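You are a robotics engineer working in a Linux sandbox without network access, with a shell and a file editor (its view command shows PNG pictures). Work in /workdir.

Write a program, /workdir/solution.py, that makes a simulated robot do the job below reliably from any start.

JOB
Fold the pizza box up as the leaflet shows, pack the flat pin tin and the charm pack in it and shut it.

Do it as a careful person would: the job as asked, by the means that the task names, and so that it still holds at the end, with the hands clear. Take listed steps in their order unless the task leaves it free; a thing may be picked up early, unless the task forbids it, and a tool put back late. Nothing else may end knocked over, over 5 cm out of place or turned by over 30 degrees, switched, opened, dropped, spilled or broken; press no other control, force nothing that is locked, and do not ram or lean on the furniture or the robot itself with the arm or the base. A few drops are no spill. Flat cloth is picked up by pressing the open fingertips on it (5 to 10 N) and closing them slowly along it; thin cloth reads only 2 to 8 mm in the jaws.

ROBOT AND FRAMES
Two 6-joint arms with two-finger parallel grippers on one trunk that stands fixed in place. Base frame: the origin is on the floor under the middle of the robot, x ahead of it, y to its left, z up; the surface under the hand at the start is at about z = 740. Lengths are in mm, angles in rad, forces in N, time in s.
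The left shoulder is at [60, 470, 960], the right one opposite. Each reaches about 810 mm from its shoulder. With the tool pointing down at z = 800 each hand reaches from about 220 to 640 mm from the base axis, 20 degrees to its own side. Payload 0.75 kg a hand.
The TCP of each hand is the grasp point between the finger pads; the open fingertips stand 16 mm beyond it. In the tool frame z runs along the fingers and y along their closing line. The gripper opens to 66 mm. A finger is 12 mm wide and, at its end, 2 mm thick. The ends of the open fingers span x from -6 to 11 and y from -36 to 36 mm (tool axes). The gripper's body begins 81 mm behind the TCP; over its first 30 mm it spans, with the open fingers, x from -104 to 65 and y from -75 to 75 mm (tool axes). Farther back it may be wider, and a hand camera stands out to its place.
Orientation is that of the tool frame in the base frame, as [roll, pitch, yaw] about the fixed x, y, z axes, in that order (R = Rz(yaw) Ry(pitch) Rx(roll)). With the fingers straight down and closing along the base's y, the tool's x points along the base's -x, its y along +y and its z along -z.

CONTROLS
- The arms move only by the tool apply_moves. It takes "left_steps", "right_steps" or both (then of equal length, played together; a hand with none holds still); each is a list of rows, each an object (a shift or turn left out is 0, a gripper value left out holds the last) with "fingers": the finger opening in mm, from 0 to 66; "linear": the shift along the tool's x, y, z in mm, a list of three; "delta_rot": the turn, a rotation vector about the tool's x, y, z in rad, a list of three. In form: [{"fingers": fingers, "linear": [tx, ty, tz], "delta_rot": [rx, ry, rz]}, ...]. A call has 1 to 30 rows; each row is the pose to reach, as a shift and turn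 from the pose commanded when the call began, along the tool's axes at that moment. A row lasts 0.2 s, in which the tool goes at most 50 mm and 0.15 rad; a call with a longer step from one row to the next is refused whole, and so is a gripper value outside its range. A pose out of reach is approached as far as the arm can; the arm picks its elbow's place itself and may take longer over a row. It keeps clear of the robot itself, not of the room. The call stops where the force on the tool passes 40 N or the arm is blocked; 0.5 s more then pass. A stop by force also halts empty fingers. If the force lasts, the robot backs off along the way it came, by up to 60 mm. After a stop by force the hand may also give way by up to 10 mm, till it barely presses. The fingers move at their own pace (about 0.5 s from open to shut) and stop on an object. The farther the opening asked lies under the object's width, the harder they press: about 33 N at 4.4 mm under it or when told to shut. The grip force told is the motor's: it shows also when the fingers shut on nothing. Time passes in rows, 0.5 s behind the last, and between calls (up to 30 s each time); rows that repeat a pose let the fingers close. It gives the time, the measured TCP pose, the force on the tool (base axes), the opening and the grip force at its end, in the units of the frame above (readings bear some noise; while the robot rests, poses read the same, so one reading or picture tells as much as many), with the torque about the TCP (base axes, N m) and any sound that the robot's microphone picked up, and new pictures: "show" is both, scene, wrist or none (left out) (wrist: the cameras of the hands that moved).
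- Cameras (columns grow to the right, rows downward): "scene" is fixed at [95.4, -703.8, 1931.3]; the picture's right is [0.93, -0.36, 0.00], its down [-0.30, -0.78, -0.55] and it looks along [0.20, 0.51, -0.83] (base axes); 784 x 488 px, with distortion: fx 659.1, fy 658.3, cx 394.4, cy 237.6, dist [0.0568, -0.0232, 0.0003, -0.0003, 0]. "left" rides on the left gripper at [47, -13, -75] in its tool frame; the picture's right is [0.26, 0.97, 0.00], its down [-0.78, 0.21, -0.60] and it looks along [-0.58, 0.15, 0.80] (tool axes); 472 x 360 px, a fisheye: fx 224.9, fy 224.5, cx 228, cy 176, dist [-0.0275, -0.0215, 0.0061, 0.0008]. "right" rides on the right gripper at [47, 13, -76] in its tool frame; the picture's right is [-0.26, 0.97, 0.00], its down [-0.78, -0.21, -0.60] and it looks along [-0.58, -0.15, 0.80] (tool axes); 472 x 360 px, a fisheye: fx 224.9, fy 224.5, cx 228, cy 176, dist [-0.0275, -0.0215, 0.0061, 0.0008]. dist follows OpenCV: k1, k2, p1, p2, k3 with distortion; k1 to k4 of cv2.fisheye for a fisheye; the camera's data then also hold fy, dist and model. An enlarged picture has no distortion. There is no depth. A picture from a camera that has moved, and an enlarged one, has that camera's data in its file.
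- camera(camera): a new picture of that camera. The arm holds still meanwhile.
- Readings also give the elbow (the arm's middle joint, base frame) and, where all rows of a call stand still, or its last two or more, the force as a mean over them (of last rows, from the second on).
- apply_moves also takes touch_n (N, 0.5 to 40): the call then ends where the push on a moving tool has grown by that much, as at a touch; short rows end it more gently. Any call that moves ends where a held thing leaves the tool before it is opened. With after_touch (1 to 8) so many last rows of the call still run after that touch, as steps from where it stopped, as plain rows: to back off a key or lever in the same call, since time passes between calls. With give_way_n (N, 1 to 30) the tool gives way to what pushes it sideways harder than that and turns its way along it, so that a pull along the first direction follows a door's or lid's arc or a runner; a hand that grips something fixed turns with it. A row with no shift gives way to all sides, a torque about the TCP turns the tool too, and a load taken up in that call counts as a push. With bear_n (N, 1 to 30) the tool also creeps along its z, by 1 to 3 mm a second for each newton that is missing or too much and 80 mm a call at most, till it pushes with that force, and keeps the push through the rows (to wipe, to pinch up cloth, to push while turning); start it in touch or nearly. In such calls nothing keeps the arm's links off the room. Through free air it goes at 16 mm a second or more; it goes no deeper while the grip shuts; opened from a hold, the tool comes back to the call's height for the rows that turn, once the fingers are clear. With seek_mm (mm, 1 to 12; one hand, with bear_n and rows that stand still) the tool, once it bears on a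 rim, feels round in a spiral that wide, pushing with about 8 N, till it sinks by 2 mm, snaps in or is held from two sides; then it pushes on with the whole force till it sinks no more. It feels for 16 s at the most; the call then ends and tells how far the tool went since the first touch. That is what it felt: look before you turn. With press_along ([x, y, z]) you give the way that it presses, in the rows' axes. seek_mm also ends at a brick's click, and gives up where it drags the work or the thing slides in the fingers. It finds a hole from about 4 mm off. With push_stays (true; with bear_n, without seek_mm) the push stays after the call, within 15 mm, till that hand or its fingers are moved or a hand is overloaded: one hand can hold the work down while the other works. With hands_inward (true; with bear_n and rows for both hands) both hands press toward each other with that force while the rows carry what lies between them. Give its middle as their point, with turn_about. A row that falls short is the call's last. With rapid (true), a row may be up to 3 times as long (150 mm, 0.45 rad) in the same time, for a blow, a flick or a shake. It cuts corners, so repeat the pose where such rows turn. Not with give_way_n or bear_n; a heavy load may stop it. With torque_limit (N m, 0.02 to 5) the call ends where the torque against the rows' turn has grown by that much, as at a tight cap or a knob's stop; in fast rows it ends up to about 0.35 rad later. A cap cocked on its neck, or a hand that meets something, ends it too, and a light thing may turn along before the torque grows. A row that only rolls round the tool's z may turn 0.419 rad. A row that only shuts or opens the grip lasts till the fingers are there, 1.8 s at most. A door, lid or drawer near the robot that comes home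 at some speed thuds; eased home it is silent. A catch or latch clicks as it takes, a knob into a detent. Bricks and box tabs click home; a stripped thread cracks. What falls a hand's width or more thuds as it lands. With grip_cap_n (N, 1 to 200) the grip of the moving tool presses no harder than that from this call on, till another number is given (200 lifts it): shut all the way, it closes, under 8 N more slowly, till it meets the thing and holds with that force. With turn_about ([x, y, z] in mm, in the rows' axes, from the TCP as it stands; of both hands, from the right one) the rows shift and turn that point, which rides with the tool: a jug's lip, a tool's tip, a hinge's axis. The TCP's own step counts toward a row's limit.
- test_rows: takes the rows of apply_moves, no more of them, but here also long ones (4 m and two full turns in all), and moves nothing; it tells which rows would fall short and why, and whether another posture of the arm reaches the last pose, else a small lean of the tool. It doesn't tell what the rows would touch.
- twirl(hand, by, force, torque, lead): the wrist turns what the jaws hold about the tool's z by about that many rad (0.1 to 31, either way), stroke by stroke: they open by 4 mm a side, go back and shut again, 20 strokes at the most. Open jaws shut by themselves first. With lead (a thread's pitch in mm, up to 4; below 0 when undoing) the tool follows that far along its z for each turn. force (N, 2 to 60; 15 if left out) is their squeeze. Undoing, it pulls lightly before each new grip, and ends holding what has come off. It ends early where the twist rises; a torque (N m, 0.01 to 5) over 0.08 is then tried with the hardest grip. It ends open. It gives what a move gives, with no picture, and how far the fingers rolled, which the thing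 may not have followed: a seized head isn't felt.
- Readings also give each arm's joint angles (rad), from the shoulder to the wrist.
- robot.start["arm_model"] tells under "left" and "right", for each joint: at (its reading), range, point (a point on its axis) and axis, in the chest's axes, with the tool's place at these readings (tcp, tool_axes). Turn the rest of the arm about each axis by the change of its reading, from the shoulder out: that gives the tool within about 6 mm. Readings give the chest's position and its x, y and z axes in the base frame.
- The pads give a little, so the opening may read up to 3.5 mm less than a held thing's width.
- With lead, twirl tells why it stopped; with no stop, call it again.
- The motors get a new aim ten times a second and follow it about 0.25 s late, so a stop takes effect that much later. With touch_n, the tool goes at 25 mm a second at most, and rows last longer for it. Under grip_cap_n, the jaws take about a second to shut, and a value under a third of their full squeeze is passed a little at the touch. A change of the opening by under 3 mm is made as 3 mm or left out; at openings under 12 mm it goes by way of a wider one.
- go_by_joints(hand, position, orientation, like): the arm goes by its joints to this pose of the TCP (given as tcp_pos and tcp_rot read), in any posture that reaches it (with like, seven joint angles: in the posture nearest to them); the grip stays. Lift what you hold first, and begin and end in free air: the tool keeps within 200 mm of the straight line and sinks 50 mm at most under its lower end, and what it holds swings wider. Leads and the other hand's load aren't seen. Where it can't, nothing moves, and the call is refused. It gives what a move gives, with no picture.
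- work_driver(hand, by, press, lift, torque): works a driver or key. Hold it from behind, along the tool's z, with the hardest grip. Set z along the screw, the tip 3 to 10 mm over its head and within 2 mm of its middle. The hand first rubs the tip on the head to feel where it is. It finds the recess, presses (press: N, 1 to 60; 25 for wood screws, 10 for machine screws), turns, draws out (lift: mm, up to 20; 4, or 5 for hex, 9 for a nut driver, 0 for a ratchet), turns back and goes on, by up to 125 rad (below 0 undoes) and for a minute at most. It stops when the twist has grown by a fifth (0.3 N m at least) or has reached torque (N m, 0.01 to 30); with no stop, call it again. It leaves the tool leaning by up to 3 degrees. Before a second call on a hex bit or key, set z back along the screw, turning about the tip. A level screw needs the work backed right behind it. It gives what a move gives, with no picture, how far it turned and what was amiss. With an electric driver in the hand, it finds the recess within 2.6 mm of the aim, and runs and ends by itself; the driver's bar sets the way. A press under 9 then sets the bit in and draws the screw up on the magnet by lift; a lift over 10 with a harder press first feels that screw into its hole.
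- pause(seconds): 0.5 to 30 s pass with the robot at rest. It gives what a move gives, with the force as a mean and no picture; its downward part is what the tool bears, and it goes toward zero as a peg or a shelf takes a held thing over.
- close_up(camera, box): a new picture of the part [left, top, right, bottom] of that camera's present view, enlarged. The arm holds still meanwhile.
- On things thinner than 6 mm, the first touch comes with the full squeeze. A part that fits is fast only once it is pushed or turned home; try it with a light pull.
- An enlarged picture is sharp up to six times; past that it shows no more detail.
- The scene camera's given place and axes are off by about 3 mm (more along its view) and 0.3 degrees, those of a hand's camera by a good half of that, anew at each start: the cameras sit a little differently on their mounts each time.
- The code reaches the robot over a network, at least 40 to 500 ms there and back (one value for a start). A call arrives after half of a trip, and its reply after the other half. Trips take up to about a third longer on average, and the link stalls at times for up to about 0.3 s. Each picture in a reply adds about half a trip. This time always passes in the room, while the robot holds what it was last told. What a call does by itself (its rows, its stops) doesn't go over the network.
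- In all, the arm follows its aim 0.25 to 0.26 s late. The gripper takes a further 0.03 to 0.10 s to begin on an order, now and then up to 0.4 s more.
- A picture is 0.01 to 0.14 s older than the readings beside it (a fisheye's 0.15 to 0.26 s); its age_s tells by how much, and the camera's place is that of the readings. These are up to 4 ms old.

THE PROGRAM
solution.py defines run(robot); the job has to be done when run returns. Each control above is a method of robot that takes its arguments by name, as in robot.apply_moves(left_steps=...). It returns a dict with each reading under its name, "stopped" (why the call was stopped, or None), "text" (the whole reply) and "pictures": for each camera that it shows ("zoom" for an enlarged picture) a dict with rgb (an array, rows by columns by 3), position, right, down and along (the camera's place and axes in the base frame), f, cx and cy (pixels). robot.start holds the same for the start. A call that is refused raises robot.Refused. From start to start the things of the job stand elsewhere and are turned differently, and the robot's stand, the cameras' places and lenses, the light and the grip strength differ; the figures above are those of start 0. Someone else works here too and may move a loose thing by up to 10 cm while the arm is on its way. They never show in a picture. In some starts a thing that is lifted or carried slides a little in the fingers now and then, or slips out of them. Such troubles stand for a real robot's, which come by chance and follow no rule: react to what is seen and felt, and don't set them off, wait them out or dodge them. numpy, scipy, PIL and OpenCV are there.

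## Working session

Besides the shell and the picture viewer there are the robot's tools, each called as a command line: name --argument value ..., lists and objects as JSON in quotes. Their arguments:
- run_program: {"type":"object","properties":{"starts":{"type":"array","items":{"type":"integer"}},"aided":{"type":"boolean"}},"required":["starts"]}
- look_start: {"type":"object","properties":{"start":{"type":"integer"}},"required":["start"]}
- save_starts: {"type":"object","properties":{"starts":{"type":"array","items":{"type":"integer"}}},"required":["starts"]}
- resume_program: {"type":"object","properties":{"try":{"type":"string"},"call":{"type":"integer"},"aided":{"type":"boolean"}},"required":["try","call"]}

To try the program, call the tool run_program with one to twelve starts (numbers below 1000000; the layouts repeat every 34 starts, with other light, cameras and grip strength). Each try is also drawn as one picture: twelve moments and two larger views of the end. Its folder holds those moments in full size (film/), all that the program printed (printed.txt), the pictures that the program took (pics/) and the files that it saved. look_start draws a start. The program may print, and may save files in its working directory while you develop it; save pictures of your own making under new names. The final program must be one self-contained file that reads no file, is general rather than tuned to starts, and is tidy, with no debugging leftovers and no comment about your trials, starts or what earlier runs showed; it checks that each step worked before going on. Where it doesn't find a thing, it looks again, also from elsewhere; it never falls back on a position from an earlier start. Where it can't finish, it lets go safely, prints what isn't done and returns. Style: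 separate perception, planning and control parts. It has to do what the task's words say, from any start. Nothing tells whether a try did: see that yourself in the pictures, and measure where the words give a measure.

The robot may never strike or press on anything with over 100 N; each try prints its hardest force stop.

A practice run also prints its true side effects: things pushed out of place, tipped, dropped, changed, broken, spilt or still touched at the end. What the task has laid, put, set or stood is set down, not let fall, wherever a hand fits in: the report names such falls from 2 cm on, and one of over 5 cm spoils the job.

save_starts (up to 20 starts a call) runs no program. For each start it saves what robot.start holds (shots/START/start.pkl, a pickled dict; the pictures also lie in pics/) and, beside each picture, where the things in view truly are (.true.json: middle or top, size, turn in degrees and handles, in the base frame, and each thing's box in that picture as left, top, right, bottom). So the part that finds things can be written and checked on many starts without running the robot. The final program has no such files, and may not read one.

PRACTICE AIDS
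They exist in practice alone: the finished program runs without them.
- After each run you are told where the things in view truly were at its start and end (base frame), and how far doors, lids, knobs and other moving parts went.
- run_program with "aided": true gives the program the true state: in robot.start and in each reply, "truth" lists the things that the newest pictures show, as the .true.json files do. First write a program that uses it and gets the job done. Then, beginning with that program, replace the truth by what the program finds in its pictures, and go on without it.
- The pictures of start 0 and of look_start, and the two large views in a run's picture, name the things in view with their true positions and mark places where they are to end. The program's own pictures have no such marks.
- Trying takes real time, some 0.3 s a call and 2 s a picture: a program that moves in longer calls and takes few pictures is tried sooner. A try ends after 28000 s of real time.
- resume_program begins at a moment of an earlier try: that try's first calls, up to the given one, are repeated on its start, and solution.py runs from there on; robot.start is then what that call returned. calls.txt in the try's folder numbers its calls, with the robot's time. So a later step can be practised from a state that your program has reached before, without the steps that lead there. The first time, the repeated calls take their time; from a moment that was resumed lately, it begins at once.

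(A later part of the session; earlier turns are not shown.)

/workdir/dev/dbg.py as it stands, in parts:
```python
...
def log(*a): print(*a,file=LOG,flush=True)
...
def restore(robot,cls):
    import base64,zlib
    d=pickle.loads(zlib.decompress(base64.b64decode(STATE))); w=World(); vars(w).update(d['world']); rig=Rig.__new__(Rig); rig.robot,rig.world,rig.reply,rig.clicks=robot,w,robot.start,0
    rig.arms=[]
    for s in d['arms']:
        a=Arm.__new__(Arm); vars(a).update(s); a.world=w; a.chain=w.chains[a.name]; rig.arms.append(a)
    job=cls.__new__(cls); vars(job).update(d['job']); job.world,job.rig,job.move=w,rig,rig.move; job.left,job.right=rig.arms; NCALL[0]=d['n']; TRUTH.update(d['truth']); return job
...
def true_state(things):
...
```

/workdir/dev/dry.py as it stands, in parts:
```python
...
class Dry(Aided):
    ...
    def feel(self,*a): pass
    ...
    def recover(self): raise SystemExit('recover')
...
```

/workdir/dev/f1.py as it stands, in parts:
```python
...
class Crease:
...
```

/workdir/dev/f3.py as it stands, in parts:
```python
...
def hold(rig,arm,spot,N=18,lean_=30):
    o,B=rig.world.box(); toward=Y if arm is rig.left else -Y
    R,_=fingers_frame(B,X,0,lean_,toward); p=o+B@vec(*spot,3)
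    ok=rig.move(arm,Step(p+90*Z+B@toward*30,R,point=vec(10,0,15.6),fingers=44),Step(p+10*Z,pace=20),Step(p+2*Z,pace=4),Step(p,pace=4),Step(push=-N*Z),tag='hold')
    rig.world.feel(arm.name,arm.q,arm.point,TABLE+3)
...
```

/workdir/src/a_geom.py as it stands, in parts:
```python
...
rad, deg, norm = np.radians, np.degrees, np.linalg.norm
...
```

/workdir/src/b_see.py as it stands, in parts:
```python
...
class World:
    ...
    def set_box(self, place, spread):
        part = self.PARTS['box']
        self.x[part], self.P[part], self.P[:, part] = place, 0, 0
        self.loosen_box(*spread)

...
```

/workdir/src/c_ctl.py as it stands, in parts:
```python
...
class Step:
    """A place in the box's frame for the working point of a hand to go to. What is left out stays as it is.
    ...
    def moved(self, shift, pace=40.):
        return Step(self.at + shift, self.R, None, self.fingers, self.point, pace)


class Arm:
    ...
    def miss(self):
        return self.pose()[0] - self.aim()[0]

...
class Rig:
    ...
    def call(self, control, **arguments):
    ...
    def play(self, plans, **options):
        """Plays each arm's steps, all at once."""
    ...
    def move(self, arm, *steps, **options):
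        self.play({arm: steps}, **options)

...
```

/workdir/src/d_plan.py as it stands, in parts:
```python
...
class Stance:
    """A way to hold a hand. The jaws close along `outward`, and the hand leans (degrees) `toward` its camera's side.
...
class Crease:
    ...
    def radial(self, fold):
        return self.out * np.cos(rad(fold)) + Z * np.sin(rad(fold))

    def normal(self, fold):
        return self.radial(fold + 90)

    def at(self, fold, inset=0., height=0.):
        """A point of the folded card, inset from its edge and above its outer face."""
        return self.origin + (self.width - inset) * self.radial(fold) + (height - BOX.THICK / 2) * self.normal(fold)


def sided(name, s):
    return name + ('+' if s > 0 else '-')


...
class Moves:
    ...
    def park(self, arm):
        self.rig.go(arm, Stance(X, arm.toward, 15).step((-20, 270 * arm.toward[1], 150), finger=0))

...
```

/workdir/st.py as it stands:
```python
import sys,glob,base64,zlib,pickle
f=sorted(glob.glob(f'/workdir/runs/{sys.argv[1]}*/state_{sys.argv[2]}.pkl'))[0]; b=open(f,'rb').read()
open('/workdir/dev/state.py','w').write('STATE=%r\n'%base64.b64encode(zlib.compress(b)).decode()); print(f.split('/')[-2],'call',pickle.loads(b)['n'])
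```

```bash
cd /workdir && cat src/b_see.py
```

```text
# ======================================================================== perception

class View:
    """A picture with its lens, its log brightness and a mask that leaves out the dark arms."""

    def __init__(self, picture):
        self.data = picture
        self.rgb = np.asarray(picture['rgb'])
        self.position = np.array(picture['position'], float)
        self.axes = np.c_[picture['right'], picture['down'], picture['along']].astype(float)
        rgb = self.rgb.astype(np.float32)
        self.light = np.log(rgb + 10) @ np.float32([.25, .35, .4])
        dark = (cv2.GaussianBlur(rgb[..., 0], (0, 0), 1) < 70).astype(np.uint8)
        dark = cv2.morphologyEx(dark, cv2.MORPH_OPEN, np.ones((5, 5), np.uint8))
        self.clear = (1 - cv2.dilate(dark, np.ones((9, 9), np.uint8))).astype(np.float32)

    def pixels(self, d):
        """Where points that are given in the camera's axes show in the picture."""
        c, (x, y, z) = self.data, np.moveaxis(d, -1, 0)
        k = c.get('dist')
        if c.get('model') == 'fisheye':
            r = np.maximum(np.hypot(x, y), 1e-9)
            a = np.arctan2(r, z)
            s = a * np.polyval([k[3], k[2], k[1], k[0], 1], np.minimum(a * a, 2.5)) / r
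            u, v = x * s, y * s
        else:
            u, v = x / np.maximum(z, 1), y / np.maximum(z, 1)
            if c.get('model') == 'radial':
                r2 = np.minimum(u * u + v * v, 1)
                s = np.polyval([k[4], k[1], k[0], 1], r2)
                u, v = (u * s + 2 * k[2] * u * v + k[3] * (r2 + 2 * u * u),
                        v * s + 2 * k[3] * u * v + k[2] * (r2 + 2 * v * v))
        return np.stack([c['cx'] + c['f'] * u, c['cy'] + c.get('fy', c['f']) * v], -1)

    def project(self, points, pose=None):
        position, axes = pose or (self.position, self.axes)
        return self.pixels((points - position) @ axes)


def sample(image, uv):
    uv = np.asarray(uv, np.float32)
    return cv2.remap(image, uv[..., 0], uv[..., 1], cv2.INTER_LINEAR, borderValue=0)


def peaks(score, offsets):
    """The place and height of the highest point in each row of scores; no height where it lies at an end."""
    k = score[:, 1:-1].argmax(1) + 1
    before, top, after = (score[np.arange(len(score)), k + i] for i in (-1, 0, 1))
    shift = np.clip((after - before) / (2 * np.maximum(2 * top - before - after, 1e-9)), -1, 1)
    return offsets[k] + shift * (offsets[1] - offsets[0]), top * (top >= before) * (top >= after)


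class Marks:
    """Points along the box's rims, creases and slots. Each has two borders, a and b, and a direction."""
    RIMS = {
        'side*': [[(141, 92), (141, -92)]],
        'front ear*': [[(97, 153.7), (129.3, 153.7), (139, 133.6), (139, 96)]],
        'back ear*': [[(139, -96), (139, -130.7), (128, -149.8), (104, -149.8)]],
        'inner wall': [[(0, 200.1), (31, 200.1)], [(35, 202.7), (65, 202.7)], [(69, 200.1), (86.3, 200.1), (88.3, 157)]],
        'wing*': [[(100, -156.8), (108.5, -164.2), (119, -180.7), (128, -198.8), (128, -307), (89, -321.9)]],
        'flap': [[(81, -331), (70.4, -369.2), (0, -369.2)]],
    }
    LINES = [
        ('base', (91.5, 88), (91.5, -90), 4), ('base', (0, -96.5), (88, -96.5), 4), ('base', (0, 97), (28, 97), 4),
        ('base', (34, 90.3), (67.5, 90.3), 4.3), ('back wall', (0, -146), (85, -146), 4),
        ('lid', (87.3, -156), (87.3, -320), 4), ('lid', (0, -328.7), (78, -328.7), 4),
        ('side*', (98, 94), (137, 94), 4), ('side*', (98, -94), (137, -94), 4),
        ('front wall', (94.2, 100), (94.2, 143), 1.6), ('back wall', (93.5, -100), (93.5, -143), 3),
    ]

    def __init__(self, step=5.):
        rows = []
        for s in (1, -1):
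            def add(panel, p, q, width):
                p, q = vec(*p, BOX.THICK), vec(*q, BOX.THICK)
                along, count = unit(q - p), max(1, round(norm(q - p) / step))
                across = np.cross(Z, along)
                for i in range(count):
                    m = p + (q - p) * (i + .5) / count
                    a, b = (m - across * width / 2, m + across * width / 2) if width else (m, m - Z * BOX.THICK)
                    index = BOX.names.index(panel.replace('*', '+' if s > 0 else '-'))
                    rows.append((np.array([a, b, along, across]) * (s, 1, 1), index, not width))
            for panel, lines in self.RIMS.items():
                for line in lines:
                    for p, q in zip(line, line[1:]):
                        add(panel, p, q, 0)
            for line in self.LINES:
                add(*line)
        self.flat, self.panel, self.rim = (np.array(c) for c in zip(*rows))

    def place(self, angles):
        """Both borders and the directions along and across, for these folds, in the box's frame."""
        poses = BOX.poses(angles)
        R, t = (np.array([poses[n][i] for n in BOX.names])[self.panel] for i in (0, 1))
        a, b, along, across = np.einsum('nij,nkj->kni', R, self.flat)
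        return a + t, b + t, along, across


MARKS = Marks()


class Fit:
    """Finds the place of a camera in the box's frame from the box's lines in its picture.

    A change of the camera's place is a shift and a turn about the camera: six numbers.
    """

    def __init__(self, view, pose, covariance, angles):
        self.view, self.pose, self.angles = view, pose, angles
        self.start, self.prior = pose, np.linalg.inv(covariance)
        self.quality, self.count, self.information = 0., 0, np.zeros((6, 6))

    def change(self):
        return np.r_[self.pose[0] - self.start[0], rotvec(self.pose[1] @ self.start[1].T)]

    def move(self, step):
        self.pose = self.pose[0] + step[:3], turn(step[3:]) @ self.pose[1]

    def measure(self, span):
        """For each mark: how well it fits at each offset across its line, and its offset for each change."""
        view, (a, b, along, across) = self.view, MARKS.place(self.angles)
        uv = view.project(a, self.pose)
        tangent = view.project(a + along, self.pose) - uv
        scale = norm(tangent, axis=1)
        normal = tangent[:, ::-1] * (1, -1) / scale[:, None]

        def offset(points):
            return ((view.project(points, self.pose) - uv) * normal).sum(1)
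        normal *= np.sign(offset(a + across))[:, None]
        width = np.maximum(offset(b), 0)
        offsets = np.arange(-span - 8, span + 8.1, .5)
        light, clear = 0, (((a - self.pose[0]) @ self.pose[1][:, 2] > 20) & (scale > .25))[:, None]
        for k in range(-2, 3):
            grid = (uv + tangent * k)[:, None] + normal[:, None] * offsets[:, None]
            light, clear = light + sample(view.light, grid) / 5, clear * sample(view.clear, grid)
        slope = 2 * gaussian_filter1d(light, 1.6, axis=1, order=1)
        slope = np.tanh((slope - gaussian_filter1d(slope, 8, axis=1)) / .04) * clear
        apart = np.where(MARKS.rim & (width == 0), 0, np.clip(width, 2, 8))
        rows, columns = np.mgrid[:len(a), 16:len(offsets) - 16]
        first, second = (sample(np.float32(slope), np.dstack([columns + (width + k * apart)[:, None], rows]))
                         for k in (-1, 1))
        score = np.where(apart[:, None] > 0, .7 * (second - first), first) * np.minimum(scale, 1)[:, None]
        gradient = np.stack([offset(a + e * .1) * 10 for e in (X, Y, Z)], 1)
        jacobian = -np.c_[gradient, np.cross(a - self.pose[0], gradient)]
        seen = clear[:, len(offsets) // 2] > .5 if span < 5 else np.abs(score).max(1) > 0
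        return offsets[16:-16], score[seen], jacobian[seen]

    def search(self, span, rng):
        """Draws changes, keeps the best and draws again round them."""
        offsets, score, J = self.measure(span)
        if len(J) < 20:
            return
        score, rows, done = np.maximum(score, 0) ** 1.5, np.arange(len(J)), self.change()
        mean, spread = np.zeros(6), np.linalg.inv(self.prior + J.T @ J / len(J) * 12 / span ** 2)
        for i in range(10):
            draws = mean + rng.standard_normal((600 if i else 5000, 6)) @ np.linalg.cholesky(spread).T
            draws[0] = mean
            blur = np.sqrt(np.mean(np.einsum('ij,jk,ik->i', J, spread, J)))
            soft = gaussian_filter1d(score, np.clip(blur / 2, .5, 4), axis=1)
            soft[:, [0, -1]] = 0
            where = np.clip(np.rint((draws @ J.T + span) * 2), 0, len(offsets) - 1).astype(int)
            merit = soft[rows, where].sum(1) - .2 * np.einsum('ij,jk,ik->i', draws + done, self.prior, draws + done)
            best = draws[np.argsort(-merit)[:25]]
            mean = best.mean(0) if i else best[0]
            spread = .8 * (best - mean).T @ (best - mean) / len(best) + .2 * spread
        self.move(mean)

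    def refine(self):
        offsets, score, J = self.measure(3)
        if len(J) < 20:
            return
        miss, height = peaks(score, offsets)
        weight = .25 * height * (height > .08) / (1 + (miss / .8) ** 2)
        self.information = J.T @ (J * weight[:, None])
        self.move(np.linalg.solve(self.information + self.prior, J.T @ (weight * miss) - self.prior @ self.change()))
        self.count, self.quality = len(J), np.mean((height > .08) & (np.abs(miss) < 1))

    def run(self, spans):
        rng = np.random.default_rng(0)
        for span in spans:
            self.search(span, rng)
        for _ in range(6):
            self.refine()
        return self


class World:
    """A Kalman filter for the box's place and for how each hand truly stands against its readings.

    An arm's numbers: six joint offsets, three for bending under weight, a shift and a tilt of its foot, and a shift
    and a turn of its camera on the mount. The box's numbers: x, y and its turn about z.
    """
    ARM_SPREAD = np.r_[rad([1, .6, .6, 2.7, 2.3, 3.8, .5, 1.5, 3]), 7, 5, 5, rad([.3, .3]), 1.6, 1.6, 1.7, rad([.17] * 3)]
    PICTURE_SPREAD = np.r_[.4, .4, .4, rad([.1, .1, .1])]
    MOUNTS = {'right': (vec(48, 12.5, -75.8), np.array([[-.256, .9667, 0], [-.7757, -.2054, -.5967], [-.5768, -.1528, .8025]]).T),
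              'left': (vec(48, -12.5, -75.8), np.array([[.256, .9667, 0], [-.7757, .2054, -.5967], [-.5768, .1528, .8025]]).T)}
    PARTS = {'left': slice(0, 20), 'right': slice(20, 40), 'box': slice(40, 43)}

    def __init__(self):
        self.chains = {name: Chain(name) for name in self.MOUNTS}
        self.x = np.zeros(43)
        self.P = np.diag(np.r_[self.ARM_SPREAD, self.ARM_SPREAD, 100, 100, 1] ** 2)
        self.folds = dict.fromkeys(BOX.parent, 0.)
        for name, chain in self.chains.items():
            self.x[self.PARTS[name].start + 6] = rad(.4)
            for y in (0, chain.shoulder[1] / 2):
                q = chain.inverse(vec(400, y, 800), frame(-Z, Y))
                H = self.slopes(lambda x: self.tool(name, q, x))[:3]
                self.update(H, np.eye(3) / 7 ** 2, chain.forward(q)[0] - self.tool(name, q)[0])

    def update(self, H, information, miss):
        gain = self.P @ H.T @ np.linalg.solve(information @ H @ self.P @ H.T + np.eye(len(H)), information)
        self.x = self.x + gain @ miss
        self.P = self.P - gain @ H @ self.P
        self.P = (self.P + self.P.T) / 2

    def slopes(self, pose_of):
        """How a pose shifts and turns with each number of the filter."""
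        p, R = pose_of(self.x)
        moved = [pose_of(self.x + e) for e in np.eye(len(self.x)) * 1e-5]
        return np.array([np.r_[a - p, rotvec(A @ R.T)] for a, A in moved]).T / 1e-5

    def joint_errors(self, name, q, e):
        levers = self.chains[name].weight_levers(q)
        return e[:6] + vec(0, e[6], e[7], 0, e[8], 0) * levers

    def tool(self, name, q, x=None):
        """The true pose of a tool at these joint readings."""
        e, chain = (self.x if x is None else x)[self.PARTS[name]], self.chains[name]
        p, R = chain.forward(q + self.joint_errors(name, q, e))[:2]
        tilt = turn(np.r_[e[12:14], 0])
        return chain.shoulder + e[9:12] + tilt @ (p - chain.shoulder), tilt @ R

    def readings(self, name, p, R, near=None):
        """The joint readings at which a tool truly has this pose."""
        e, chain = self.x[self.PARTS[name]], self.chains[name]
        tilt = turn(np.r_[e[12:14], 0])
        q = chain.inverse(chain.shoulder + (p - chain.shoulder - e[9:12]) @ tilt, tilt.T @ R, near)
        return q - self.joint_errors(name, q, e)

    def box(self, x=None):
        e = (self.x if x is None else x)[self.PARTS['box']]
        return vec(e[0], e[1], TABLE), rot_z(e[2])

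    def camera(self, name, q, x=None):
        """The true pose of a hand's camera."""
        e, (p, R) = (self.x if x is None else x)[self.PARTS[name]], self.tool(name, q, x)
        place, axes = self.MOUNTS[name]
        return p + R @ (place + e[14:17]), R @ turn(e[17:20]) @ axes

    def into_box(self, p, R, x=None):
        o, B = self.box(x)
        return (p - o) @ B, B.T @ R

    def camera_in_box(self, name, q, x=None):
        return self.into_box(*self.camera(name, q, x), x)

    def set_box(self, place, spread):
        part = self.PARTS['box']
        self.x[part], self.P[part], self.P[:, part] = place, 0, 0
        self.loosen_box(*spread)

    def loosen_box(self, shift, degrees):
        part = self.PARTS['box']
        self.P[part, part] += np.diag([shift, shift, rad(degrees)]) ** 2

    def feel(self, name, q, point, height):
        """Learns from a point of the tool that rests at a known height."""
        def place(x=None):
            p, R = self.tool(name, q, x)
            return p + R @ point, R
        miss = height - place()[0][2:]
        if abs(miss[0]) < 4:
            self.update(self.slopes(place)[2:3], np.eye(1) / .25 ** 2, miss)

    def see_fingers(self, name, view, opening):
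        """Finds the camera's shift on its mount from the outlines of the open fingers."""
        far = 1 if name == 'left' else -1
        lines = [(s, a, b) for s in (1, -1) for a, b in (((2.5, 0, 15.6), (7.5, 0, 15.6)), ((10.5, 4.25, 11), (14.9, 12.7, -10)))]
        lines.append((far, (-.9, 0, 10), (-9.5, 0, -30)))
        points = np.array([np.linspace(a, b, 8) * (1, s, 1) + Y * s * opening / 2 for s, a, b in lines])
        along = np.repeat([unit(p[-1] - p[0]) for p in points], 8, 0)
        points, (place, axes), shift = points.reshape(-1, 3), self.MOUNTS[name], np.zeros(3)
        grey = view.rgb.astype(np.float32).mean(2)
        for span, tolerance in ((9, 4), (7, 1.5), (4, .5), (2.5, .5)):
            uv = view.project(points, (place + shift, axes))
            normal = (view.project(points + along * .1, (place + shift, axes)) - uv)[:, ::-1] * (1, -1)
            normal /= norm(normal, axis=1)[:, None]
            offsets = np.arange(-span, span + .1, .25)
            profile = sample(grey, uv[:, None] + normal[:, None] * offsets[:, None])
            miss, height = peaks(np.abs(gaussian_filter1d(profile, 3, axis=1, order=1)), offsets)
            J = np.stack([((view.project(points, (place + shift + e * .1, axes)) - uv) * normal).sum(1) * 10
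                          for e in (X, Y, Z)], 1)
            weight = (height > 2) / (1 + (miss / tolerance) ** 2)
            shift += np.linalg.solve(J.T @ (J * weight[:, None]) + np.eye(3) * .1, J.T @ (weight * miss) - shift * .1)
        if weight.mean() > .6:
            H = np.eye(len(self.x))[self.PARTS[name]][14:17]
            self.update(H, np.eye(3) / .5 ** 2, shift - H @ self.x)
        return weight.mean() > .6

    def see_box(self, name, q, view, spans=(12, 4), least=.55):
        """Fits the box to a hand's picture and, if it fits, learns from it. Gives the fit."""
        H = self.slopes(lambda x: self.camera_in_box(name, q, x))
        noise = np.diag(self.PICTURE_SPREAD ** 2)
        covariance = H @ self.P @ H.T + noise
        fit = Fit(view, self.camera_in_box(name, q), covariance * 1.5, self.folds).run(spans)
        fit.good = fit.quality > least and fit.count > 60
        if fit.good:
            own = fit.information + np.eye(6) * 1e-6
            change = np.linalg.solve(own, (own + fit.prior) @ fit.change())
            self.update(H, np.linalg.inv(np.linalg.inv(own) + noise), change)
        return fit
```

```bash
cd /workdir && cat dev/dbg.py dev/aid.py dev/x1.py mk.sh mx.sh dev/f1.py
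```

```text
# ---- development helpers
import pickle, time, traceback, inspect
from collections import namedtuple
np.set_printoptions(precision=1, suppress=True, linewidth=170)
LOG=open('log.txt','w')
def log(*a): print(*a,file=LOG,flush=True)
TRUTH={}; SEEN={}; NCALL=[0]; SHOTS=[]; MOVES=[]; CLOCK=[0]
def note(r):
    for x in r.get('truth') or []: TRUTH[x['name'].replace('pizza box ','')]=x
_call=Rig.call
def call(self,control,**kw):
    r=_call(self,control,**kw); NCALL[0]+=1; note(r); self.reply=r; CLOCK[0]=r.get('clock',CLOCK[0])
    extra=' | '.join(l for l in r['text'].split('\n') if not l.startswith(('clock','left_','right_','chest','left joints','right joints','stops so far')))
    if r.get('stopped') or (extra and control not in ('camera','close_up')): log(f'  !#{NCALL[0]}',(r.get('stopped') or '')[:70],'|',extra[-150:])
    return r
Rig.call=call
_play=Rig.play
def play(self,plans,**kw):
    tag=next((f.function for f in inspect.stack(0)[1:] if f.function not in ('move','play')),'')
    try: _play(self,plans,**kw)
    finally:
        for a in plans:
            F=vec(*self.reply.get(a.name+'_wrist_force',[0,0,0]))
            MOVES.append(dict(n=NCALL[0],tag=tag,hand=a.name,q=a.q,goal=a.goal,way=a.way,trim=a.trim,cmd=a.chain.inverse(*a.command,a.q),push=a.push,F=F,point=a.point))
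            log(f"#{NCALL[0]} {a.name[0]} {tag} {a.aim()[0].round()} err {a.miss()} F {F.round()} o {a.opening}")
Rig.play=play
def save():
    for s in SHOTS:
        if 'rgb' in s['pic']: s['pic']=dict(s['pic']); s['pic']['png']=cv2.imencode('.png',np.asarray(s['pic'].pop('rgb')),[cv2.IMWRITE_PNG_COMPRESSION,1])[1].tobytes()
    pickle.dump(SHOTS,open('shots.pkl','wb')); pickle.dump(MOVES,open('moves.pkl','wb'))
def keep(job,name):
    w=job.world
    pickle.dump(dict(n=NCALL[0],world={k:v for k,v in vars(w).items() if k!='chains'},arms=[{k:v for k,v in vars(a).items() if k not in ('world','chain')} for a in job.rig.arms],truth=dict(TRUTH),
        job={k:v for k,v in vars(job).items() if k not in ('world','rig','left','right','move')}),open(f'state_{name}.pkl','wb')); log(f'== state {name} at call {NCALL[0]} clock {CLOCK[0]}'); save()
def restore(robot,cls):
    import base64,zlib
    d=pickle.loads(zlib.decompress(base64.b64decode(STATE))); w=World(); vars(w).update(d['world']); rig=Rig.__new__(Rig); rig.robot,rig.world,rig.reply,rig.clicks=robot,w,robot.start,0
    rig.arms=[]
    for s in d['arms']:
        a=Arm.__new__(Arm); vars(a).update(s); a.world=w; a.chain=w.chains[a.name]; rig.arms.append(a)
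    job=cls.__new__(cls); vars(job).update(d['job']); job.world,job.rig,job.move=w,rig,rig.move; job.left,job.right=rig.arms; NCALL[0]=d['n']; TRUTH.update(d['truth']); return job
def tname(n):
    s={'+':'left ','-':'right '}.get(n[-1],''); n=n.rstrip('+-')
    return s+{'wing':'lid wing','flap':'lid flap','base':'pizza box'}.get(n,n)
def true_state(things):
    ang={n:TRUTH[tname(n)]['now'] if tname(n) in TRUTH else 0. for n in BOX.parent}
    poses=BOX.poses(ang); A=[];C=[]
    for n in BOX.names:
        if tname(n) in things:
            ol=BOX.outline[n]; c=np.r_[(ol.min(0)+ol.max(0))/2,1.5]; A.append((poses[n][0]@c+poses[n][1])[:2]); C.append(things[tname(n)]['centre'][:2])
    A=np.array(A); C=np.array(C,float); a=A-A.mean(0); c=C-C.mean(0)
    yaw=np.arctan2((a[:,0]*c[:,1]-a[:,1]*c[:,0]).sum(),(a*c).sum())
    return np.r_[C.mean(0)-rot_z(yaw)[:2,:2]@A.mean(0),yaw],ang
def tell(pose,ang):
    d={k:v for k,v in ang.items() if abs(v-SEEN.get(k,0))>1.5}; SEEN.update(d)
    log(f'  #{NCALL[0]} T {pose[:2]} {deg(pose[2]):.1f}',' '.join(f'{k}={v}' for k,v in d.items()))
Thing=namedtuple('Thing','name size quarters')
THINGS=Thing('charm pack',(57,57,16),(0,1,2,3)),Thing('flat pin tin',(75,48,16),(0,2))
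def _expect(self,e): self.expected=dict(e); self.folds={**self.folds,**e}
World.expect=_expect
class Aided(Job):
    def look(self,arm):
        w=self.world; things={}; tag=next(f.function for f in inspect.stack(0)[1:] if f.function not in ('approach','review'))
        for cam in ('scene',arm.name):
            r=self.rig.call('camera',camera=cam); things.update({x['name'].replace('pizza box ',''):x for x in r['truth']})
        pose,ang=true_state(things); tell(pose,ang)
        SHOTS.append(dict(n=NCALL[0],tag=tag,hand=arm.name,pic=r['pictures'][arm.name],q=arm.q,x=w.x.copy(),P=w.P.copy(),pose=pose,angles=ang,prior=dict(w.folds),expected=getattr(w,'expected',{}),
            fresh=set(things),opening=arm.opening,qs={b.name:b.q for b in self.rig.arms},things={t:TRUTH.get(t) for t in ('charm pack','flat pin tin','notions board')}))
        w.expected={}; w.set_box(pose,(.4,.1)); w.folds=ang
    def find(self,thing):
        self.look(self.left); t=TRUTH[thing.name]; log('  find',t['centre'],t['yaw'],t['tilt']); return vec(*t['centre'])+8*Z,rot_z(rad(t['yaw']))
    def packed(self,thing):
        if thing.name not in TRUTH: self.park(self.left)
        p=self.world.into_box(*self.find(thing))[0]; return max(abs(p[:2]))<55 and p[2]<23
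    def calibrate(self):
        rig,w=self.rig,self.world; L,R=rig.arms; note(rig.robot.start)
        for a in rig.arms: log('fingers',w.see_fingers(a.name,View(rig.robot.start['pictures'][a.name]),a.opening))
        for a in rig.arms: rig.sync(a)
        r=rig.call('camera',camera='scene'); c=TRUTH['pizza box']['centre']; w.set_box(vec(c[0],c[1],0),(.5,.1))
        for a,s,other in ((L,1,R),(R,-1,L)):
            self.park(other)
            u=unit((w.box()[0]-a.chain.shoulder)*(1,1,0))
            for i,(p,t,roll) in enumerate((((-60,s*90,130),15,0),((-40,s*140,70),30,s*.8),((-20,s*70,60),25,-s*.8))):
                st=Stance(np.cross(Z,u),-u,t,5).step(p,finger=0); st.R=st.R@rot_z(roll); self.move(a,st); a.learn()
                v=rig.picture(a.name); x,P=w.x.copy(),w.P.copy(); f=w.see_box(a.name,a.q,v,(36,12,4) if i==0 else (16,6))
                pose,ang=true_state(TRUTH)
                SHOTS.append(dict(n=NCALL[0],tag='cal',hand=a.name,pic=v.data,q=a.q,x=x,P=P,pose=pose,angles=ang,prior=dict(w.folds),expected={},fresh=set(TRUTH),opening=a.opening,qs={b.name:b.q for b in rig.arms},things={t:TRUTH.get(t) for t in ('charm pack','flat pin tin','notions board')}))
                log(f'   fit {f.quality:.2f} {f.count} {f.change()[:3]} {deg(f.change()[3:])}',pose[:2])
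    def place1(self): self.place_box(*self.FOLDING_PLACE)
    def place2(self): self.park(self.left); self.place_box(*self.PACKING_PLACE)
    def finish(self):
        for a in self.rig.arms: self.park(a)
        self.rig.call('pause',seconds=20); self.look(self.left); log(self.world.folds)
STAGES='calibrate place1 fold_sides fold_ears fold_front place2 fold_lid_rim fold_back pack_things shut finish'.split()
def run(robot):
    job=restore(robot,Aided) if 'STATE' in globals() else Aided(robot)
    if 'STATE' not in globals(): job.rig.reply=robot.start
    try:
        for name in STAGES[STAGES.index(FIRST):STAGES.index(LAST)+1]:
            log('=====',name); getattr(job,name)(); keep(job,name)
    except Exception: log(traceback.format_exc()); print(traceback.format_exc()[-300:]); save()
def quick(job,arm):
    r=job.rig.call('camera',camera=arm.name); things={x['name'].replace('pizza box ',''):x for x in r['truth']}; pose,ang=true_state(things); job.world.set_box(pose,(.4,.1)); job.world.folds=ang; return pose,ang
def trial(job,s,along,lean,tilt,grip,down,top=18,T=2.5):
    arm,L=job.right,job.left; name=sided('side',s); cr=Crease(name,along); st=Stance(s*X,-Y,lean)
    step=lambda at,**m: st.step(at,tilt,50,**m)
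    b=step(cr.at(0,-4,.3),pace=4); job.move(arm,b.moved(40*Z)); p0,_=quick(job,arm)
    job.move(arm,b.moved(10*Z,15),b,Step(push=-3*Z)); e0=arm.miss(); job.feel(arm,.3)
    job.rig.play({arm:[step(cr.at(0,0,.3),push=-6*cr.out-down*Z),step(cr.at(0,1,.3),push=-down*Z-grip*cr.out,wait=2)],L:[Step(push=-26*Z+.4*grip*cr.out)]}); e1=arm.miss(); o1=arm.opening
    job.move(arm,*[step(cr.at(a,1,.3),push=T*cr.normal(a)-grip*cr.radial(a),pace=4) for a in np.linspace(0,top,6)[1:]],Step(wait=1)); e2=arm.miss(); o2=arm.opening
    p1,a1=quick(job,arm)
    job.rig.play({arm:[Step(push=arm.push/3),step(cr.at(top*.7,0,.3),pace=5),step(cr.at(top*.7,-8,.3),push=0*Z,pace=3),step(cr.at(top*.7,-15,.3)+30*Z)],L:[Step(push=-26*Z)]}); p2,a2=quick(job,arm)
    log(f'RES s{s} al{along} lean{lean} tilt{tilt} grip{grip} down{down}: e0 {e0} e1 {e1} o {o1} e2 {e2} o {o2} peak {a1[name]} rest {a2[name]} slid {(p2-p0)[:2]} {deg((p2-p0)[2]):.1f}')
    if a2[name]>1:
        f=step(cr.at(0,10,3),pace=6); job.move(arm,f.moved(30*Z),f,Step(push=-5*Z,wait=1),Step(push=0*Z),f.moved(30*Z))
def run(robot):
    job=restore(robot,Aided)
    for s,hx,hy,trials in ((1,-60,-5,[(-80,8,10,9,3),(-80,8,10,9,3),(-60,16,10,9,3),(-60,16,10,9,3),(-80,8,10,6,3),(-85,4,10,9,3),(-45,24,10,9,3)]),(-1,25,55,[(40,8,10,9,3),(40,0,10,9,3),(40,16,10,9,3),(40,24,10,9,3),(40,8,20,9,3),(40,8,10,6,3),(40,8,10,9,0)])):
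        job.park(job.right); job.hold(job.left,hx,hy,35)
        for t in trials:
            try: trial(job,s,*t)
            except Stopped as e: log('RES stop',e); job.recover(); job.hold(job.left,hx,hy,35)
#!/bin/sh
# mk.sh FIRST LAST [RUN STATE]
cd /workdir; S=""; if [ -n "$3" ]; then python3 st.py $3 $4; S=dev/state.py; fi
cat src/a_geom.py src/b_see.py src/c_ctl.py src/d_plan.py dev/dbg.py $S dev/aid.py > solution.py; echo "FIRST,LAST='$1','$2'" >> solution.py; python3 -m py_compile solution.py
#!/bin/sh
# mx.sh RUN STATE FILE
cd /workdir; python3 st.py $1 $2; cat src/a_geom.py src/b_see.py src/c_ctl.py src/d_plan.py dev/dbg.py dev/state.py dev/aid.py $3 > solution.py; python3 -m py_compile solution.py
def tip(side,opening,x=5.): return vec(x,side*opening/2,15.6)
class Crease:
    WIDTH={'side':49.5,'wing':40.7,'flap':40.5,'wall top':54.6}
    def __init__(self,world,name,along):
        o,B=world.box(); out=BOX.out[name]; self.out=B@out; self.axis=np.cross(self.out,Z)
        self.origin=o+B@(BOX.pivot[name]*(1,1,0)+np.abs(np.cross(out,Z))*along); self.width=self.WIDTH[name.rstrip('+-')]
    def at(self,p): return self.origin+self.out*p[0]+Z*p[1]
    def face(self,a,r=None):
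        r=self.width if r is None else r; a=rad(a)
        return vec(r*np.cos(a)+1.5*np.sin(a),1.5+r*np.sin(a)-1.5*np.cos(a))
    def tool(self,t,lean,flip):
        c=self.out*np.cos(rad(t))+Z*np.sin(rad(t)); z=self.out*np.sin(rad(t))-Z*np.cos(rad(t))
        return frame(z*np.cos(rad(lean))+self.axis*np.sin(rad(lean)),c*flip)
def stroke(cr,a0,a1,tmax=48):
    """(angle, inner tip, tilt, opening)"""
    E=cr.face(a0); d=min(66-(2.5 if a0<15 else 4)-E[0],42); I=vec(-d,3); s=E[1]+.4 if a0<15 else E[1]-2; out=[]; sliding=False; t=0
    for a in np.linspace(a0,a1,int((a1-a0)/3)+2):
        v=cr.face(a)-I; sliding=sliding or a-t>56
        t=max(t,a-85) if sliding else deg(np.arctan2(v[1],v[0])-np.arcsin(s/norm(v)))
        if t>tmax and not sliding: break
        if t<=tmax: out.append((a,I,t,v@vec(np.cos(rad(t)),np.sin(rad(t)))))
        else:
            r=max(d*np.sin(rad(tmax)),20); J=I-vec(min(54-d,(a-85-tmax)*1.),0); v=cr.face(a,r)-J; out.append((a,J,deg(np.arctan2(v[1],v[0])),norm(v)))
    return out
def fold_pass(rig,arm,name,along,target):
    w=rig.world; cr=Crease(w,name,along); a0=max(deg(w.angles.get(name,0)+(w.angles['inner wall']*.87 if name=='wall top' else 0)),0); path=stroke(cr,a0,target if a0>2.5 else 33)
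    N,side,excess,cap=(27,6,10,20) if a0<5 else (27,3,8,17) if a0<15 else (24,0,6,15)
    u=unit((cr.origin-arm.chain.shoulder)*(1,1,0)); sgn=np.sign(u@cr.axis); flip=1 if cr.tool(0,0,1)[:,0]@u<0 else -1
    for lean_ in range(0,50,5):
        x=5. if lean_==0 else 10.
        def step(I,t,g,**k): return Step(cr.at(I),cr.tool(t,sgn*lean_,flip),point=tip(-flip,g,x),**k)
        a,I,t,g=path[0]; wide=vec(0 if a0<15 else 4,0); top=cr.face(a0)[1]
        press=[step(I+wide+(0,top+25),t+8,66,fingers=66),step(I+wide+(0,7),t,66,pace=12),step(I+(0,5),t,66,pace=4),step(I,t,66,pace=4),Step(push=-(N-4)*Z)]
        load=-N*Z-side*cr.out
        fold=[step(I,t,g,fingers=max(g-excess,0),push=load*np.clip((155-a)/20,0,1)) for a,I,t,g in path]; fold[0].wait=6
        rest=.6*(path[-1][0]-20); back=[p for p in path[::-2] if p[0]>=rest]
        a,I,t,g=back[-1]; off=vec(cr.face(rest-8)[0]+6-66,8)
        back=[step(I,t,g,fingers=min(g+2,66),push=-Z*8*np.clip((150-a)/20,0,1)) for a,I,t,g in back]
        back+=[step(I+(0,3),t,g,push=0*Z,pace=4),step(I+(0,3),t,66,fingers=66),step(off,min(t,8),66,pace=10),step(off+(0,55),10,66,pace=25)]
        if arm.reaches(press+fold+back): break
    log(f'-- {name} from {a0:.0f} to {path[-1][0]:.0f} d {-path[0][1][0]:.0f} tilt {path[-1][2]:.0f} g {path[-1][3]:.0f} lean {lean_}')
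    ok=rig.move(arm,*press,tag='press'); w.feel(arm.name,arm.q,arm.point,TABLE+3)
    ok=ok and rig.move(arm,fold[0],grip_cap_n=cap) and rig.move(arm,*fold[1:],tag='fold'); log('  grasp',rig.reply[arm.name+'_grasp_force']); slipped=a0<15 and (not ok or rig.reply[arm.name+'_grasp_force']<5)
    rig.call('camera',camera=arm.name)
    if not ok: rig.sync(arm,3); log('  (both lost)')
    if slipped: back=[Step(push=0*Z,fingers=min(66,arm.opening+4)),Step(arm.pose()[0]+20*Z,pace=5),Step(fingers=66,wait=1),back[-1]]
    if not rig.move(arm,*back): rig.sync(arm,3); rig.move(arm,*back[-2:],tag='recover')
def drag(rig,arm,goal,N=15):
    w=rig.world; o,B=w.box(); spot=vec(0,-70,0); A=frame(-Z,X); A=A if A[:,0]@Y<0 else frame(-Z,-X)
    arm.point=vec(5,0,15.6); to=vec(*goal,TABLE)+spot
    rig.move(arm,Step(o+B@spot+50*Z,B@A,fingers=66),Step(o+B@spot+10*Z,pace=15),Step(o+B@spot+3*Z,pace=4),Step(push=-N*Z),tag='press')
    u=unit(to-o-B@spot)
    rig.move(arm,Step(push=-N*Z+N*.4*u),Step(to+3*Z,A,pace=12),tag='drag')
    rig.move(arm,Step(push=0*Z),Step(to+60*Z,pace=15),tag='up')
def fold(rig,arm,name,along,target,enough):
    for i in range(6):
        if deg(rig.world.angles.get(name,0))>enough: break
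        o=rig.world.box()[0]
        if not 388<o[0]<425: drag(rig,arm,(405+(405-o[0])*.3,o[1])); sense(rig,arm)
        fold_pass(rig,arm,name,along,target); sense(rig,arm)
```

```bash
cd /workdir && grep RES runs/063_start22/log.txt | cut -c1-190; grep -n "trial" runs/063_start22/log.txt | sed -n '1,8p;62,70p'
```

```text
RES s1 al-80 lean8 tilt10 grip9 down3: e0 [-0.9  0.6  0.8] e1 [-1.3  0.8  0.1] o 51.8 e2 [-4.1 -2.5 -4.3] o 52.5 peak 12.5 rest 0.0 slid [-1.9 -1.3] -1.1
RES s1 al-80 lean8 tilt10 grip9 down3: e0 [-1.8  2.1 -0.1] e1 [-1.4  2.5  0.1] o 51.9 e2 [-4.3 -1.7 -4.5] o 52.5 peak 12.0 rest 0.0 slid [-2.3 -1.9] -1.0
RES s1 al-60 lean16 tilt10 grip9 down3: e0 [-0.5 -0.2 -0.3] e1 [-1.2  0.5  0. ] o 51.4 e2 [-2.3 -1.5 -2.6] o 52.6 peak 14.4 rest -0.0 slid [-0.8 -1.1] -0.5
RES s1 al-60 lean16 tilt10 grip9 down3: e0 [-1.8  0.7 -0.1] e1 [-1.5  1.   0.1] o 52.0 e2 [-12.2   5.4  -1.9] o 49.9 peak -0.0 rest 0.0 slid [-0.6 -1. ] -0.3
RES s1 al-80 lean8 tilt10 grip6 down3: e0 [-0.5  1.1  0. ] e1 [-0.7  2.   0.1] o 50.9 e2 [-10.3   5.1  -1.6] o 49.9 peak 0.3 rest 0.3 slid [-0.1  0. ] -0.1
RES s1 al-85 lean4 tilt10 grip9 down3: e0 [-2.1 -0.7 -0.1] e1 [-1.1  0.4  0.1] o 51.6 e2 [-2.6 -1.4 -2.6] o 52.9 peak 14.8 rest 2.1 slid [-0.9 -0.9] -0.5
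RES s1 al-45 lean24 tilt10 grip9 down3: e0 [-0.8 -0.9 -0. ] e1 [-1.  -0.4  0.2] o 51.4 e2 [-1.4 -1.  -1.9] o 52.6 peak 15.4 rest 2.2 slid [-0.4 -0.7] -0.3
RES s-1 al40 lean8 tilt10 grip9 down3: e0 [-1.3 -1.4 -0. ] e1 [ 1.2 -0.9  0.1] o 51.3 e2 [11.9 -1.5  4.1] o 49.9 peak -0.0 rest -0.0 slid [0. 0.] 0.0
RES s-1 al40 lean0 tilt10 grip9 down3: e0 [-1.8 -3.2  0.1] e1 [ 1.4 -1.8  0.3] o 52.0 e2 [12.2 -2.6  4. ] o 49.9 peak -0.0 rest -0.0 slid [0.2 0.1] -0.1
RES s-1 al40 lean16 tilt10 grip9 down3: e0 [ 0.  -2.8 -0.3] e1 [ 1.  -1.7  0. ] o 51.4 e2 [12.  -1.   4.3] o 49.9 peak 0.0 rest 0.0 slid [-0.1 -0. ] -0.1
RES s-1 al40 lean24 tilt10 grip9 down3: e0 [ 1.  -2.6 -0.3] e1 [ 1.4 -1.5  0.2] o 51.9 e2 [12.4 -0.2  5.2] o 49.9 peak -0.0 rest -0.0 slid [ 0.2 -0. ] -0.1
RES s-1 al40 lean8 tilt20 grip9 down3: e0 [-2.9 -1.2  0.6] e1 [ 0.8 -0.6  0.6] o 51.4 e2 [12.2 -2.3  4.2] o 49.9 peak -0.0 rest -0.0 slid [0. 0.] 0.0
RES s-1 al40 lean8 tilt10 grip6 down3: e0 [ 1.6 -2.4 -0.1] e1 [ 0.7 -2.   0.2] o 51.1 e2 [ 8.4 -0.6  4. ] o 49.9 peak 0.1 rest 0.1 slid [-0.  0.] 0.0
RES s-1 al40 lean8 tilt10 grip9 down0: e0 [ 0.7 -2.1  0.1] e1 [ 1.1 -1.1  0.3] o 51.8 e2 [12.6 -1.7  4.9] o 49.9 peak 0.0 rest 0.0 slid [ 0. -0.] -0.0
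5:#37 r trial [145. -80.  40.] err [-1.1 -0.7 -0. ] F [-21. -12.   0.] o 49.9
6:#39 r trial [145. -80.   0.] err [-0.9  0.6  0.8] F [ 5. -0.  8.] o 49.4
7:#40 r trial [140. -80.   0.] err [-1.3  0.8  0.1] F [27.  9. -3.] o 51.8
8:#40 l trial [-60.  -5.   3.] err [ 0.4 -2.2 -0. ] F [-10.  15.  24.] o 65.8
9:#41 r trial [138. -80.  15.] err [-4.1 -2.5 -4.3] F [ 31.  10. -10.] o 52.5
10:#43 r trial [155. -80.  44.] err [ 0.5 -1.2  1. ] F [-3. -1. -6.] o 49.9
11:#43 l trial [-58.  -5.   3.] err [-1.3 -2.5  0.2] F [-3.  5. 24.] o 65.8
13:#45 r trial [145. -80.  40.] err [0.5 1.7 0.3] F [24. 12. -4.] o 49.9
78:#111 l trial [25. 54.  3.] err [ 2.9  0.2 -0.2] F [-8. 12. 24.] o 65.8
79:#112 r trial [-138.   40.   15.] err [12.2 -2.6  4. ] F [-1. -2. -6.] o 49.9
80:#114 r trial [-155.   40.   44.] err [-1.3 -1.3 -0.1] F [ 5. 13. -5.] o 49.9
81:#114 l trial [25. 54.  3.] err [ 2.9  0.2 -0.2] F [ 8. -7. 24.] o 65.8
83:#116 r trial [-145.   40.   40.] err [ 0.7 -1.2  0.8] F [ 6. 11. -6.] o 49.9
84:#118 r trial [-145.   40.    0.] err [ 0.  -2.8 -0.3] F [ 0.  1. 10.] o 50.2
85:#119 r trial [-140.   40.    0.] err [ 1.  -1.7  0. ] F [-13.  -8.   7.] o 51.4
86:#119 l trial [25. 54.  3.] err [ 3.   0.2 -0.1] F [-9. 12. 24.] o 65.8
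87:#120 r trial [-138.   40.   15.] err [12.  -1.   4.3] F [-1. -3. -8.] o 49.9
```

```bash
cd /workdir && cat > dev/x2.py <<'EOF'
def quick(job,arm):
    r=job.rig.call('camera',camera=arm.name); things={x['name'].replace('pizza box ',''):x for x in r['truth']}; pose,ang=true_state(things); job.world.set_box(pose,(.4,.1)); job.world.folds=ang; return pose,ang
def trial(job,s,along,lean,tilt,grip,cap,top=30,T=2.5,down=3):
    arm,L=job.right,job.left; name=sided('side',s); cr=Crease(name,along); st=Stance(s*X,-Y,lean)
    step=lambda at,**m: st.step(at,tilt,50,**m)
    b=step(cr.at(0,-4,.3),pace=4); job.move(arm,b.moved(40*Z)); p0,_=quick(job,arm)
    job.move(arm,b.moved(10*Z,15),b,Step(push=-3*Z),grip_cap_n=200); e0=arm.miss(); job.feel(arm,.3)
    job.rig.play({arm:[step(cr.at(0,0,.3),push=-6*cr.out-down*Z),step(cr.at(0,1,.3),push=-down*Z-grip*cr.out,wait=2)],L:[Step(push=-28*Z+.5*grip*cr.out)]}); e1=arm.miss(); o1=arm.opening
    f=50
    if cap:
        f=30; job.move(arm,Step(fingers=f,wait=4),grip_cap_n=cap); e1=arm.miss(); o1=arm.opening
    g1=job.rig.reply['right_grasp_force']
    job.move(arm,*[step(cr.at(a,1,.3),push=T*cr.normal(a)-grip*cr.radial(a),pace=4,fingers=f) for a in np.linspace(0,top,9)[1:]],Step(wait=1)); e2=arm.miss(); o2=arm.opening; g2=job.rig.reply['right_grasp_force']
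    p1,a1=quick(job,arm)
    job.rig.play({arm:[Step(push=arm.push/3,fingers=50),step(cr.at(top*.7,0,.3),pace=5),step(cr.at(top*.7,-8,.3),push=0*Z,pace=3),step(cr.at(top*.7,-15,.3)+30*Z)],L:[Step(push=-26*Z)]}); p2,a2=quick(job,arm)
    log(f'RES s{s} lean{lean} tilt{tilt} grip{grip} cap{cap}: e1 {e1} o {o1} g {g1} e2 {e2} o {o2} g {g2} peak {a1[name]} rest {a2[name]} slid {(p2-p0)[:2]} {deg((p2-p0)[2]):.1f}')
    if a2[name]>1:
        f=step(cr.at(0,10,3),pace=6); job.move(arm,f.moved(30*Z),f,Step(push=-5*Z,wait=1),Step(push=0*Z),f.moved(30*Z))
def run(robot):
    job=restore(robot,Aided)
    for s,hx,hy,trials in ((-1,25,55,[(40,8,10,13,0),(40,8,10,16,0),(40,8,10,20,0),(40,8,20,16,0),(40,8,5,16,0),(40,8,10,12,4),(40,8,10,12,6),(40,8,10,14,8),(40,8,10,14,12)]),(1,-60,-5,[(-45,24,10,13,0),(-45,24,10,16,0),(-45,24,10,12,4),(-45,24,10,12,6),(-45,24,10,14,8)])):
        job.park(job.right); job.hold(job.left,hx,hy,35)
        for t in trials:
            try: trial(job,s,*t)
            except Stopped as e: log('RES stop',e); job.recover(); job.hold(job.left,hx,hy,35)
EOF
./mx.sh 061 place1 dev/x2.py
```

```text
061_start22 call 31
```

resume_program --try "061_start22" --call 31 --aided true

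```text
start 22: the program ran to its end; ended at 329 s after 135 calls; force stops 0; side effects: swap box is still touched; swap box right side is still touched; picture: runs/064_start22/film.png
truly, at the start (base frame, mm): pizza box middle [440.0, -40.0, 741.0], turned -180.0 degrees; flat pin tin middle [493.0, 300.0, 756.0], turned -125.0 degrees; pizza box inside top [440.0, -42.0, 743.0], turned -180.0 degrees; charm pack middle [574.0, 252.0, 756.0], turned -116.0 degrees; pizza box inner wall middle [440.0, 136.0, 741.0], turned to 0.0 degrees (shut 90.0, open 0.0); notions board middle [533.0, 276.0, 744.0], turned -121.0 degrees; pizza box wall top middle [440.0, 109.0, 741.0], turned to -0.0 degrees (shut 90.0, open 0.0); pizza box right side middle [324.0, -40.0, 741.0], turned to 0.0 degrees (shut 90.0, open 0.0); pizza box right back ear middle [324.0, -161.0, 741.0], turned to 0.0 degrees (shut 90.0, open 0.0); pizza box front wall middle [440.0, 81.0, 741.0], turned to -0.0 degrees (shut 90.0, open 0.0); pizza box back wall middle [440.0, -162.0, 741.0], turned to -0.0 degrees (shut 90.0, open 0.0); pizza box right front ear middle [324.0, 82.0, 741.0], turned to -0.0 degrees (shut 90.0, open 0.0); pizza box left front ear middle [556.0, 82.0, 741.0], turned to -0.0 degrees (shut 90.0, open 0.0); pizza box right lid wing middle [334.0, -281.0, 741.0], turned to 0.0 degrees (shut 90.0, open 0.0); pizza box lid middle [440.0, -278.0, 741.0], turned to 0.0 degrees (shut 90.0, open 0.0); pizza box left side middle [556.0, -40.0, 741.0], turned to 0.0 degrees (shut 90.0, open 0.0)
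truly, at the end (base frame, mm): pizza box middle [411.0, -110.0, 741.0], turned 176.0 degrees; flat pin tin middle [493.0, 300.0, 756.0], turned -125.0 degrees; pizza box inside top [411.0, -111.0, 743.0], turned 176.0 degrees; charm pack middle [574.0, 252.0, 756.0], turned -116.0 degrees; pizza box right side middle [296.0, -102.0, 742.0], turned to 2.3 degrees (shut 90.0, open 0.0); pizza box left side middle [527.0, -117.0, 746.0], turned to 9.5 degrees (shut 90.0, open 0.0); pizza box left back ear middle [519.0, -237.0, 746.0], turned to 0.0 degrees (shut 90.0, open 0.0); pizza box right back ear middle [288.0, -223.0, 742.0], turned to 0.1 degrees (shut 90.0, open 0.0); pizza box back wall middle [404.0, -231.0, 741.0], turned to 0.0 degrees (shut 90.0, open 0.0); pizza box right front ear middle [303.0, 20.0, 742.0], turned to 0.1 degrees (shut 90.0, open 0.0); pizza box front wall middle [419.0, 11.0, 742.0], turned to 0.0 degrees (shut 90.0, open 0.0); pizza box wall top middle [421.0, 39.0, 742.0], turned to -0.0 degrees (shut 90.0, open 0.0); pizza box left front ear middle [534.0, 5.0, 746.0], turned to 0.0 degrees (shut 90.0, open 0.0); pizza box inner wall middle [422.0, 67.0, 742.0], turned to -0.0 degrees (shut 90.0, open 0.0); pizza box left lid wing middle [503.0, -356.0, 742.0], turned to 0.0 degrees (shut 90.0, open 0.0); pizza box lid middle [397.0, -346.0, 742.0], turned to -0.0 degrees (shut 90.0, open 0.0)
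truly, parts that move: pizza box inner wall turns from 90 (shut) to 0 (open) degrees: 0 at the start, 0 to 0 on the way, -0 at the end; pizza box wall top turns from 90 (shut) to 0 (open) degrees: -0 at the start, -0 to -0 on the way, -0 at the end; pizza box right side turns from 90 (shut) to 0 (open) degrees: 0 at the start, 0 to 3.2 on the way, 2.3 at the end; pizza box right back ear turns from 90 (shut) to 0 (open) degrees: 0 at the start, 0 to 0.1 on the way, 0.1 at the end; pizza box front wall turns from 90 (shut) to 0 (open) degrees: -0 at the start, -0 to -0 on the way, 0 at the end; pizza box back wall turns from 90 (shut) to 0 (open) degrees: -0 at the start, -0 to -0 on the way, 0 at the end; pizza box right front ear turns from 90 (shut) to 0 (open) degrees: -0 at the start, -0 to 0.1 on the way, 0.1 at the end; pizza box left front ear turns from 90 (shut) to 0 (open) degrees: -0 at the start, -0 to -0 on the way, 0 at the end
```

```bash
cd /workdir && grep RES runs/064*/log.txt | cut -c1-190
```

```text
RES s-1 lean8 tilt10 grip13 cap0: e1 [ 1.8 -0.6  0.4] o 52.2 g 4.3 e2 [14.6 -5.1 -0.3] o 49.9 g 0.1 peak 0.0 rest 0.0 slid [-0.1  0. ] 0.0
RES s-1 lean8 tilt10 grip16 cap0: e1 [ 2.4 -0.5  0.3] o 52.6 g 5.7 e2 [16.1 -6.1 -1.5] o 50.2 g 0.0 peak 0.1 rest 0.1 slid [ 0.1 -0. ] -0.0
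RES s-1 lean8 tilt10 grip20 cap0: e1 [ 2.9 -0.8  0.2] o 53.5 g 6.6 e2 [19.9 -7.6 -3. ] o 50.2 g 0.0 peak 0.0 rest 0.0 slid [ 0.7 -0.5] 0.2
RES s-1 lean8 tilt20 grip16 cap0: e1 [ 2.7 -0.7  0.6] o 52.9 g 5.9 e2 [15.2 -8.  -1.9] o 50.4 g 0.0 peak 0.0 rest 0.0 slid [0. 0.] 0.0
RES s-1 lean8 tilt5 grip16 cap0: e1 [ 2.1 -0.6  0.1] o 52.9 g 6.1 e2 [17.1 -5.2 -1.3] o 50.4 g 0.1 peak 0.1 rest 0.1 slid [ 0.2 -0. ] -0.1
RES s-1 lean8 tilt10 grip12 cap4: e1 [ 2.  -0.5  0.3] o 52.5 g 4.5 e2 [14.2 -4.7  0.7] o 29.5 g 0.1 peak 0.0 rest 0.0 slid [ 0. -0.] -0.0
RES s-1 lean8 tilt10 grip12 cap6: e1 [ 1.3 -0.4  0.3] o 51.4 g 4.2 e2 [14.6 -4.1  1.7] o 32.4 g 0.0 peak -0.0 rest -0.0 slid [-0.1  0. ] 0.0
RES s-1 lean8 tilt10 grip14 cap8: e1 [ 0.9 -0.4 -0.1] o 50.1 g 6.7 e2 [15.7 -6.1  0. ] o 31.0 g 0.2 peak 0.0 rest 0.0 slid [0. 0.] 0.0
RES s-1 lean8 tilt10 grip14 cap12: e1 [-3.6  0.6 -1.4] o 34.9 g 8.1 e2 [13.6 -5.4 -0.8] o 30.9 g 0.1 peak 3.2 rest 3.2 slid [2.7 0.4] -0.2
RES s1 lean24 tilt10 grip13 cap0: e1 [-1.3  1.5  0.1] o 52.4 g 6.6 e2 [-2.9 -3.7 -4.8] o 53.2 g 8.2 peak 23.3 rest 6.7 slid [-2.6 -3.4] -1.3
RES s1 lean24 tilt10 grip16 cap0: e1 [-2.  -1.1  0.2] o 52.2 g 5.5 e2 [-4.5 -3.  -3.2] o 53.5 g 7.6 peak 31.4 rest 13.1 slid [-0.6 -1.1] -0.4
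RES s1 lean24 tilt10 grip12 cap4: e1 [-1.8  0.9  0.1] o 51.4 g 3.4 e2 [-4.   0.5 -2.3] o 50.1 g 6.1 peak 35.4 rest 15.9 slid [-0.4 -0.2] -0.1
RES s1 lean24 tilt10 grip12 cap6: e1 [-2.2  0.3  0.1] o 50.7 g 4.1 e2 [-5.2 -0.1 -2.3] o 51.4 g 5.2 peak 36.4 rest 16.2 slid [-0.3 -0.1] -0.1
RES s1 lean24 tilt10 grip14 cap8: e1 [-2.3 -0.7  0.1] o 50.5 g 6.3 e2 [-4.  -0.9 -0.3] o 44.5 g 5.4 peak 41.5 rest 18.4 slid [-0.3 -0.5] -0.1
```

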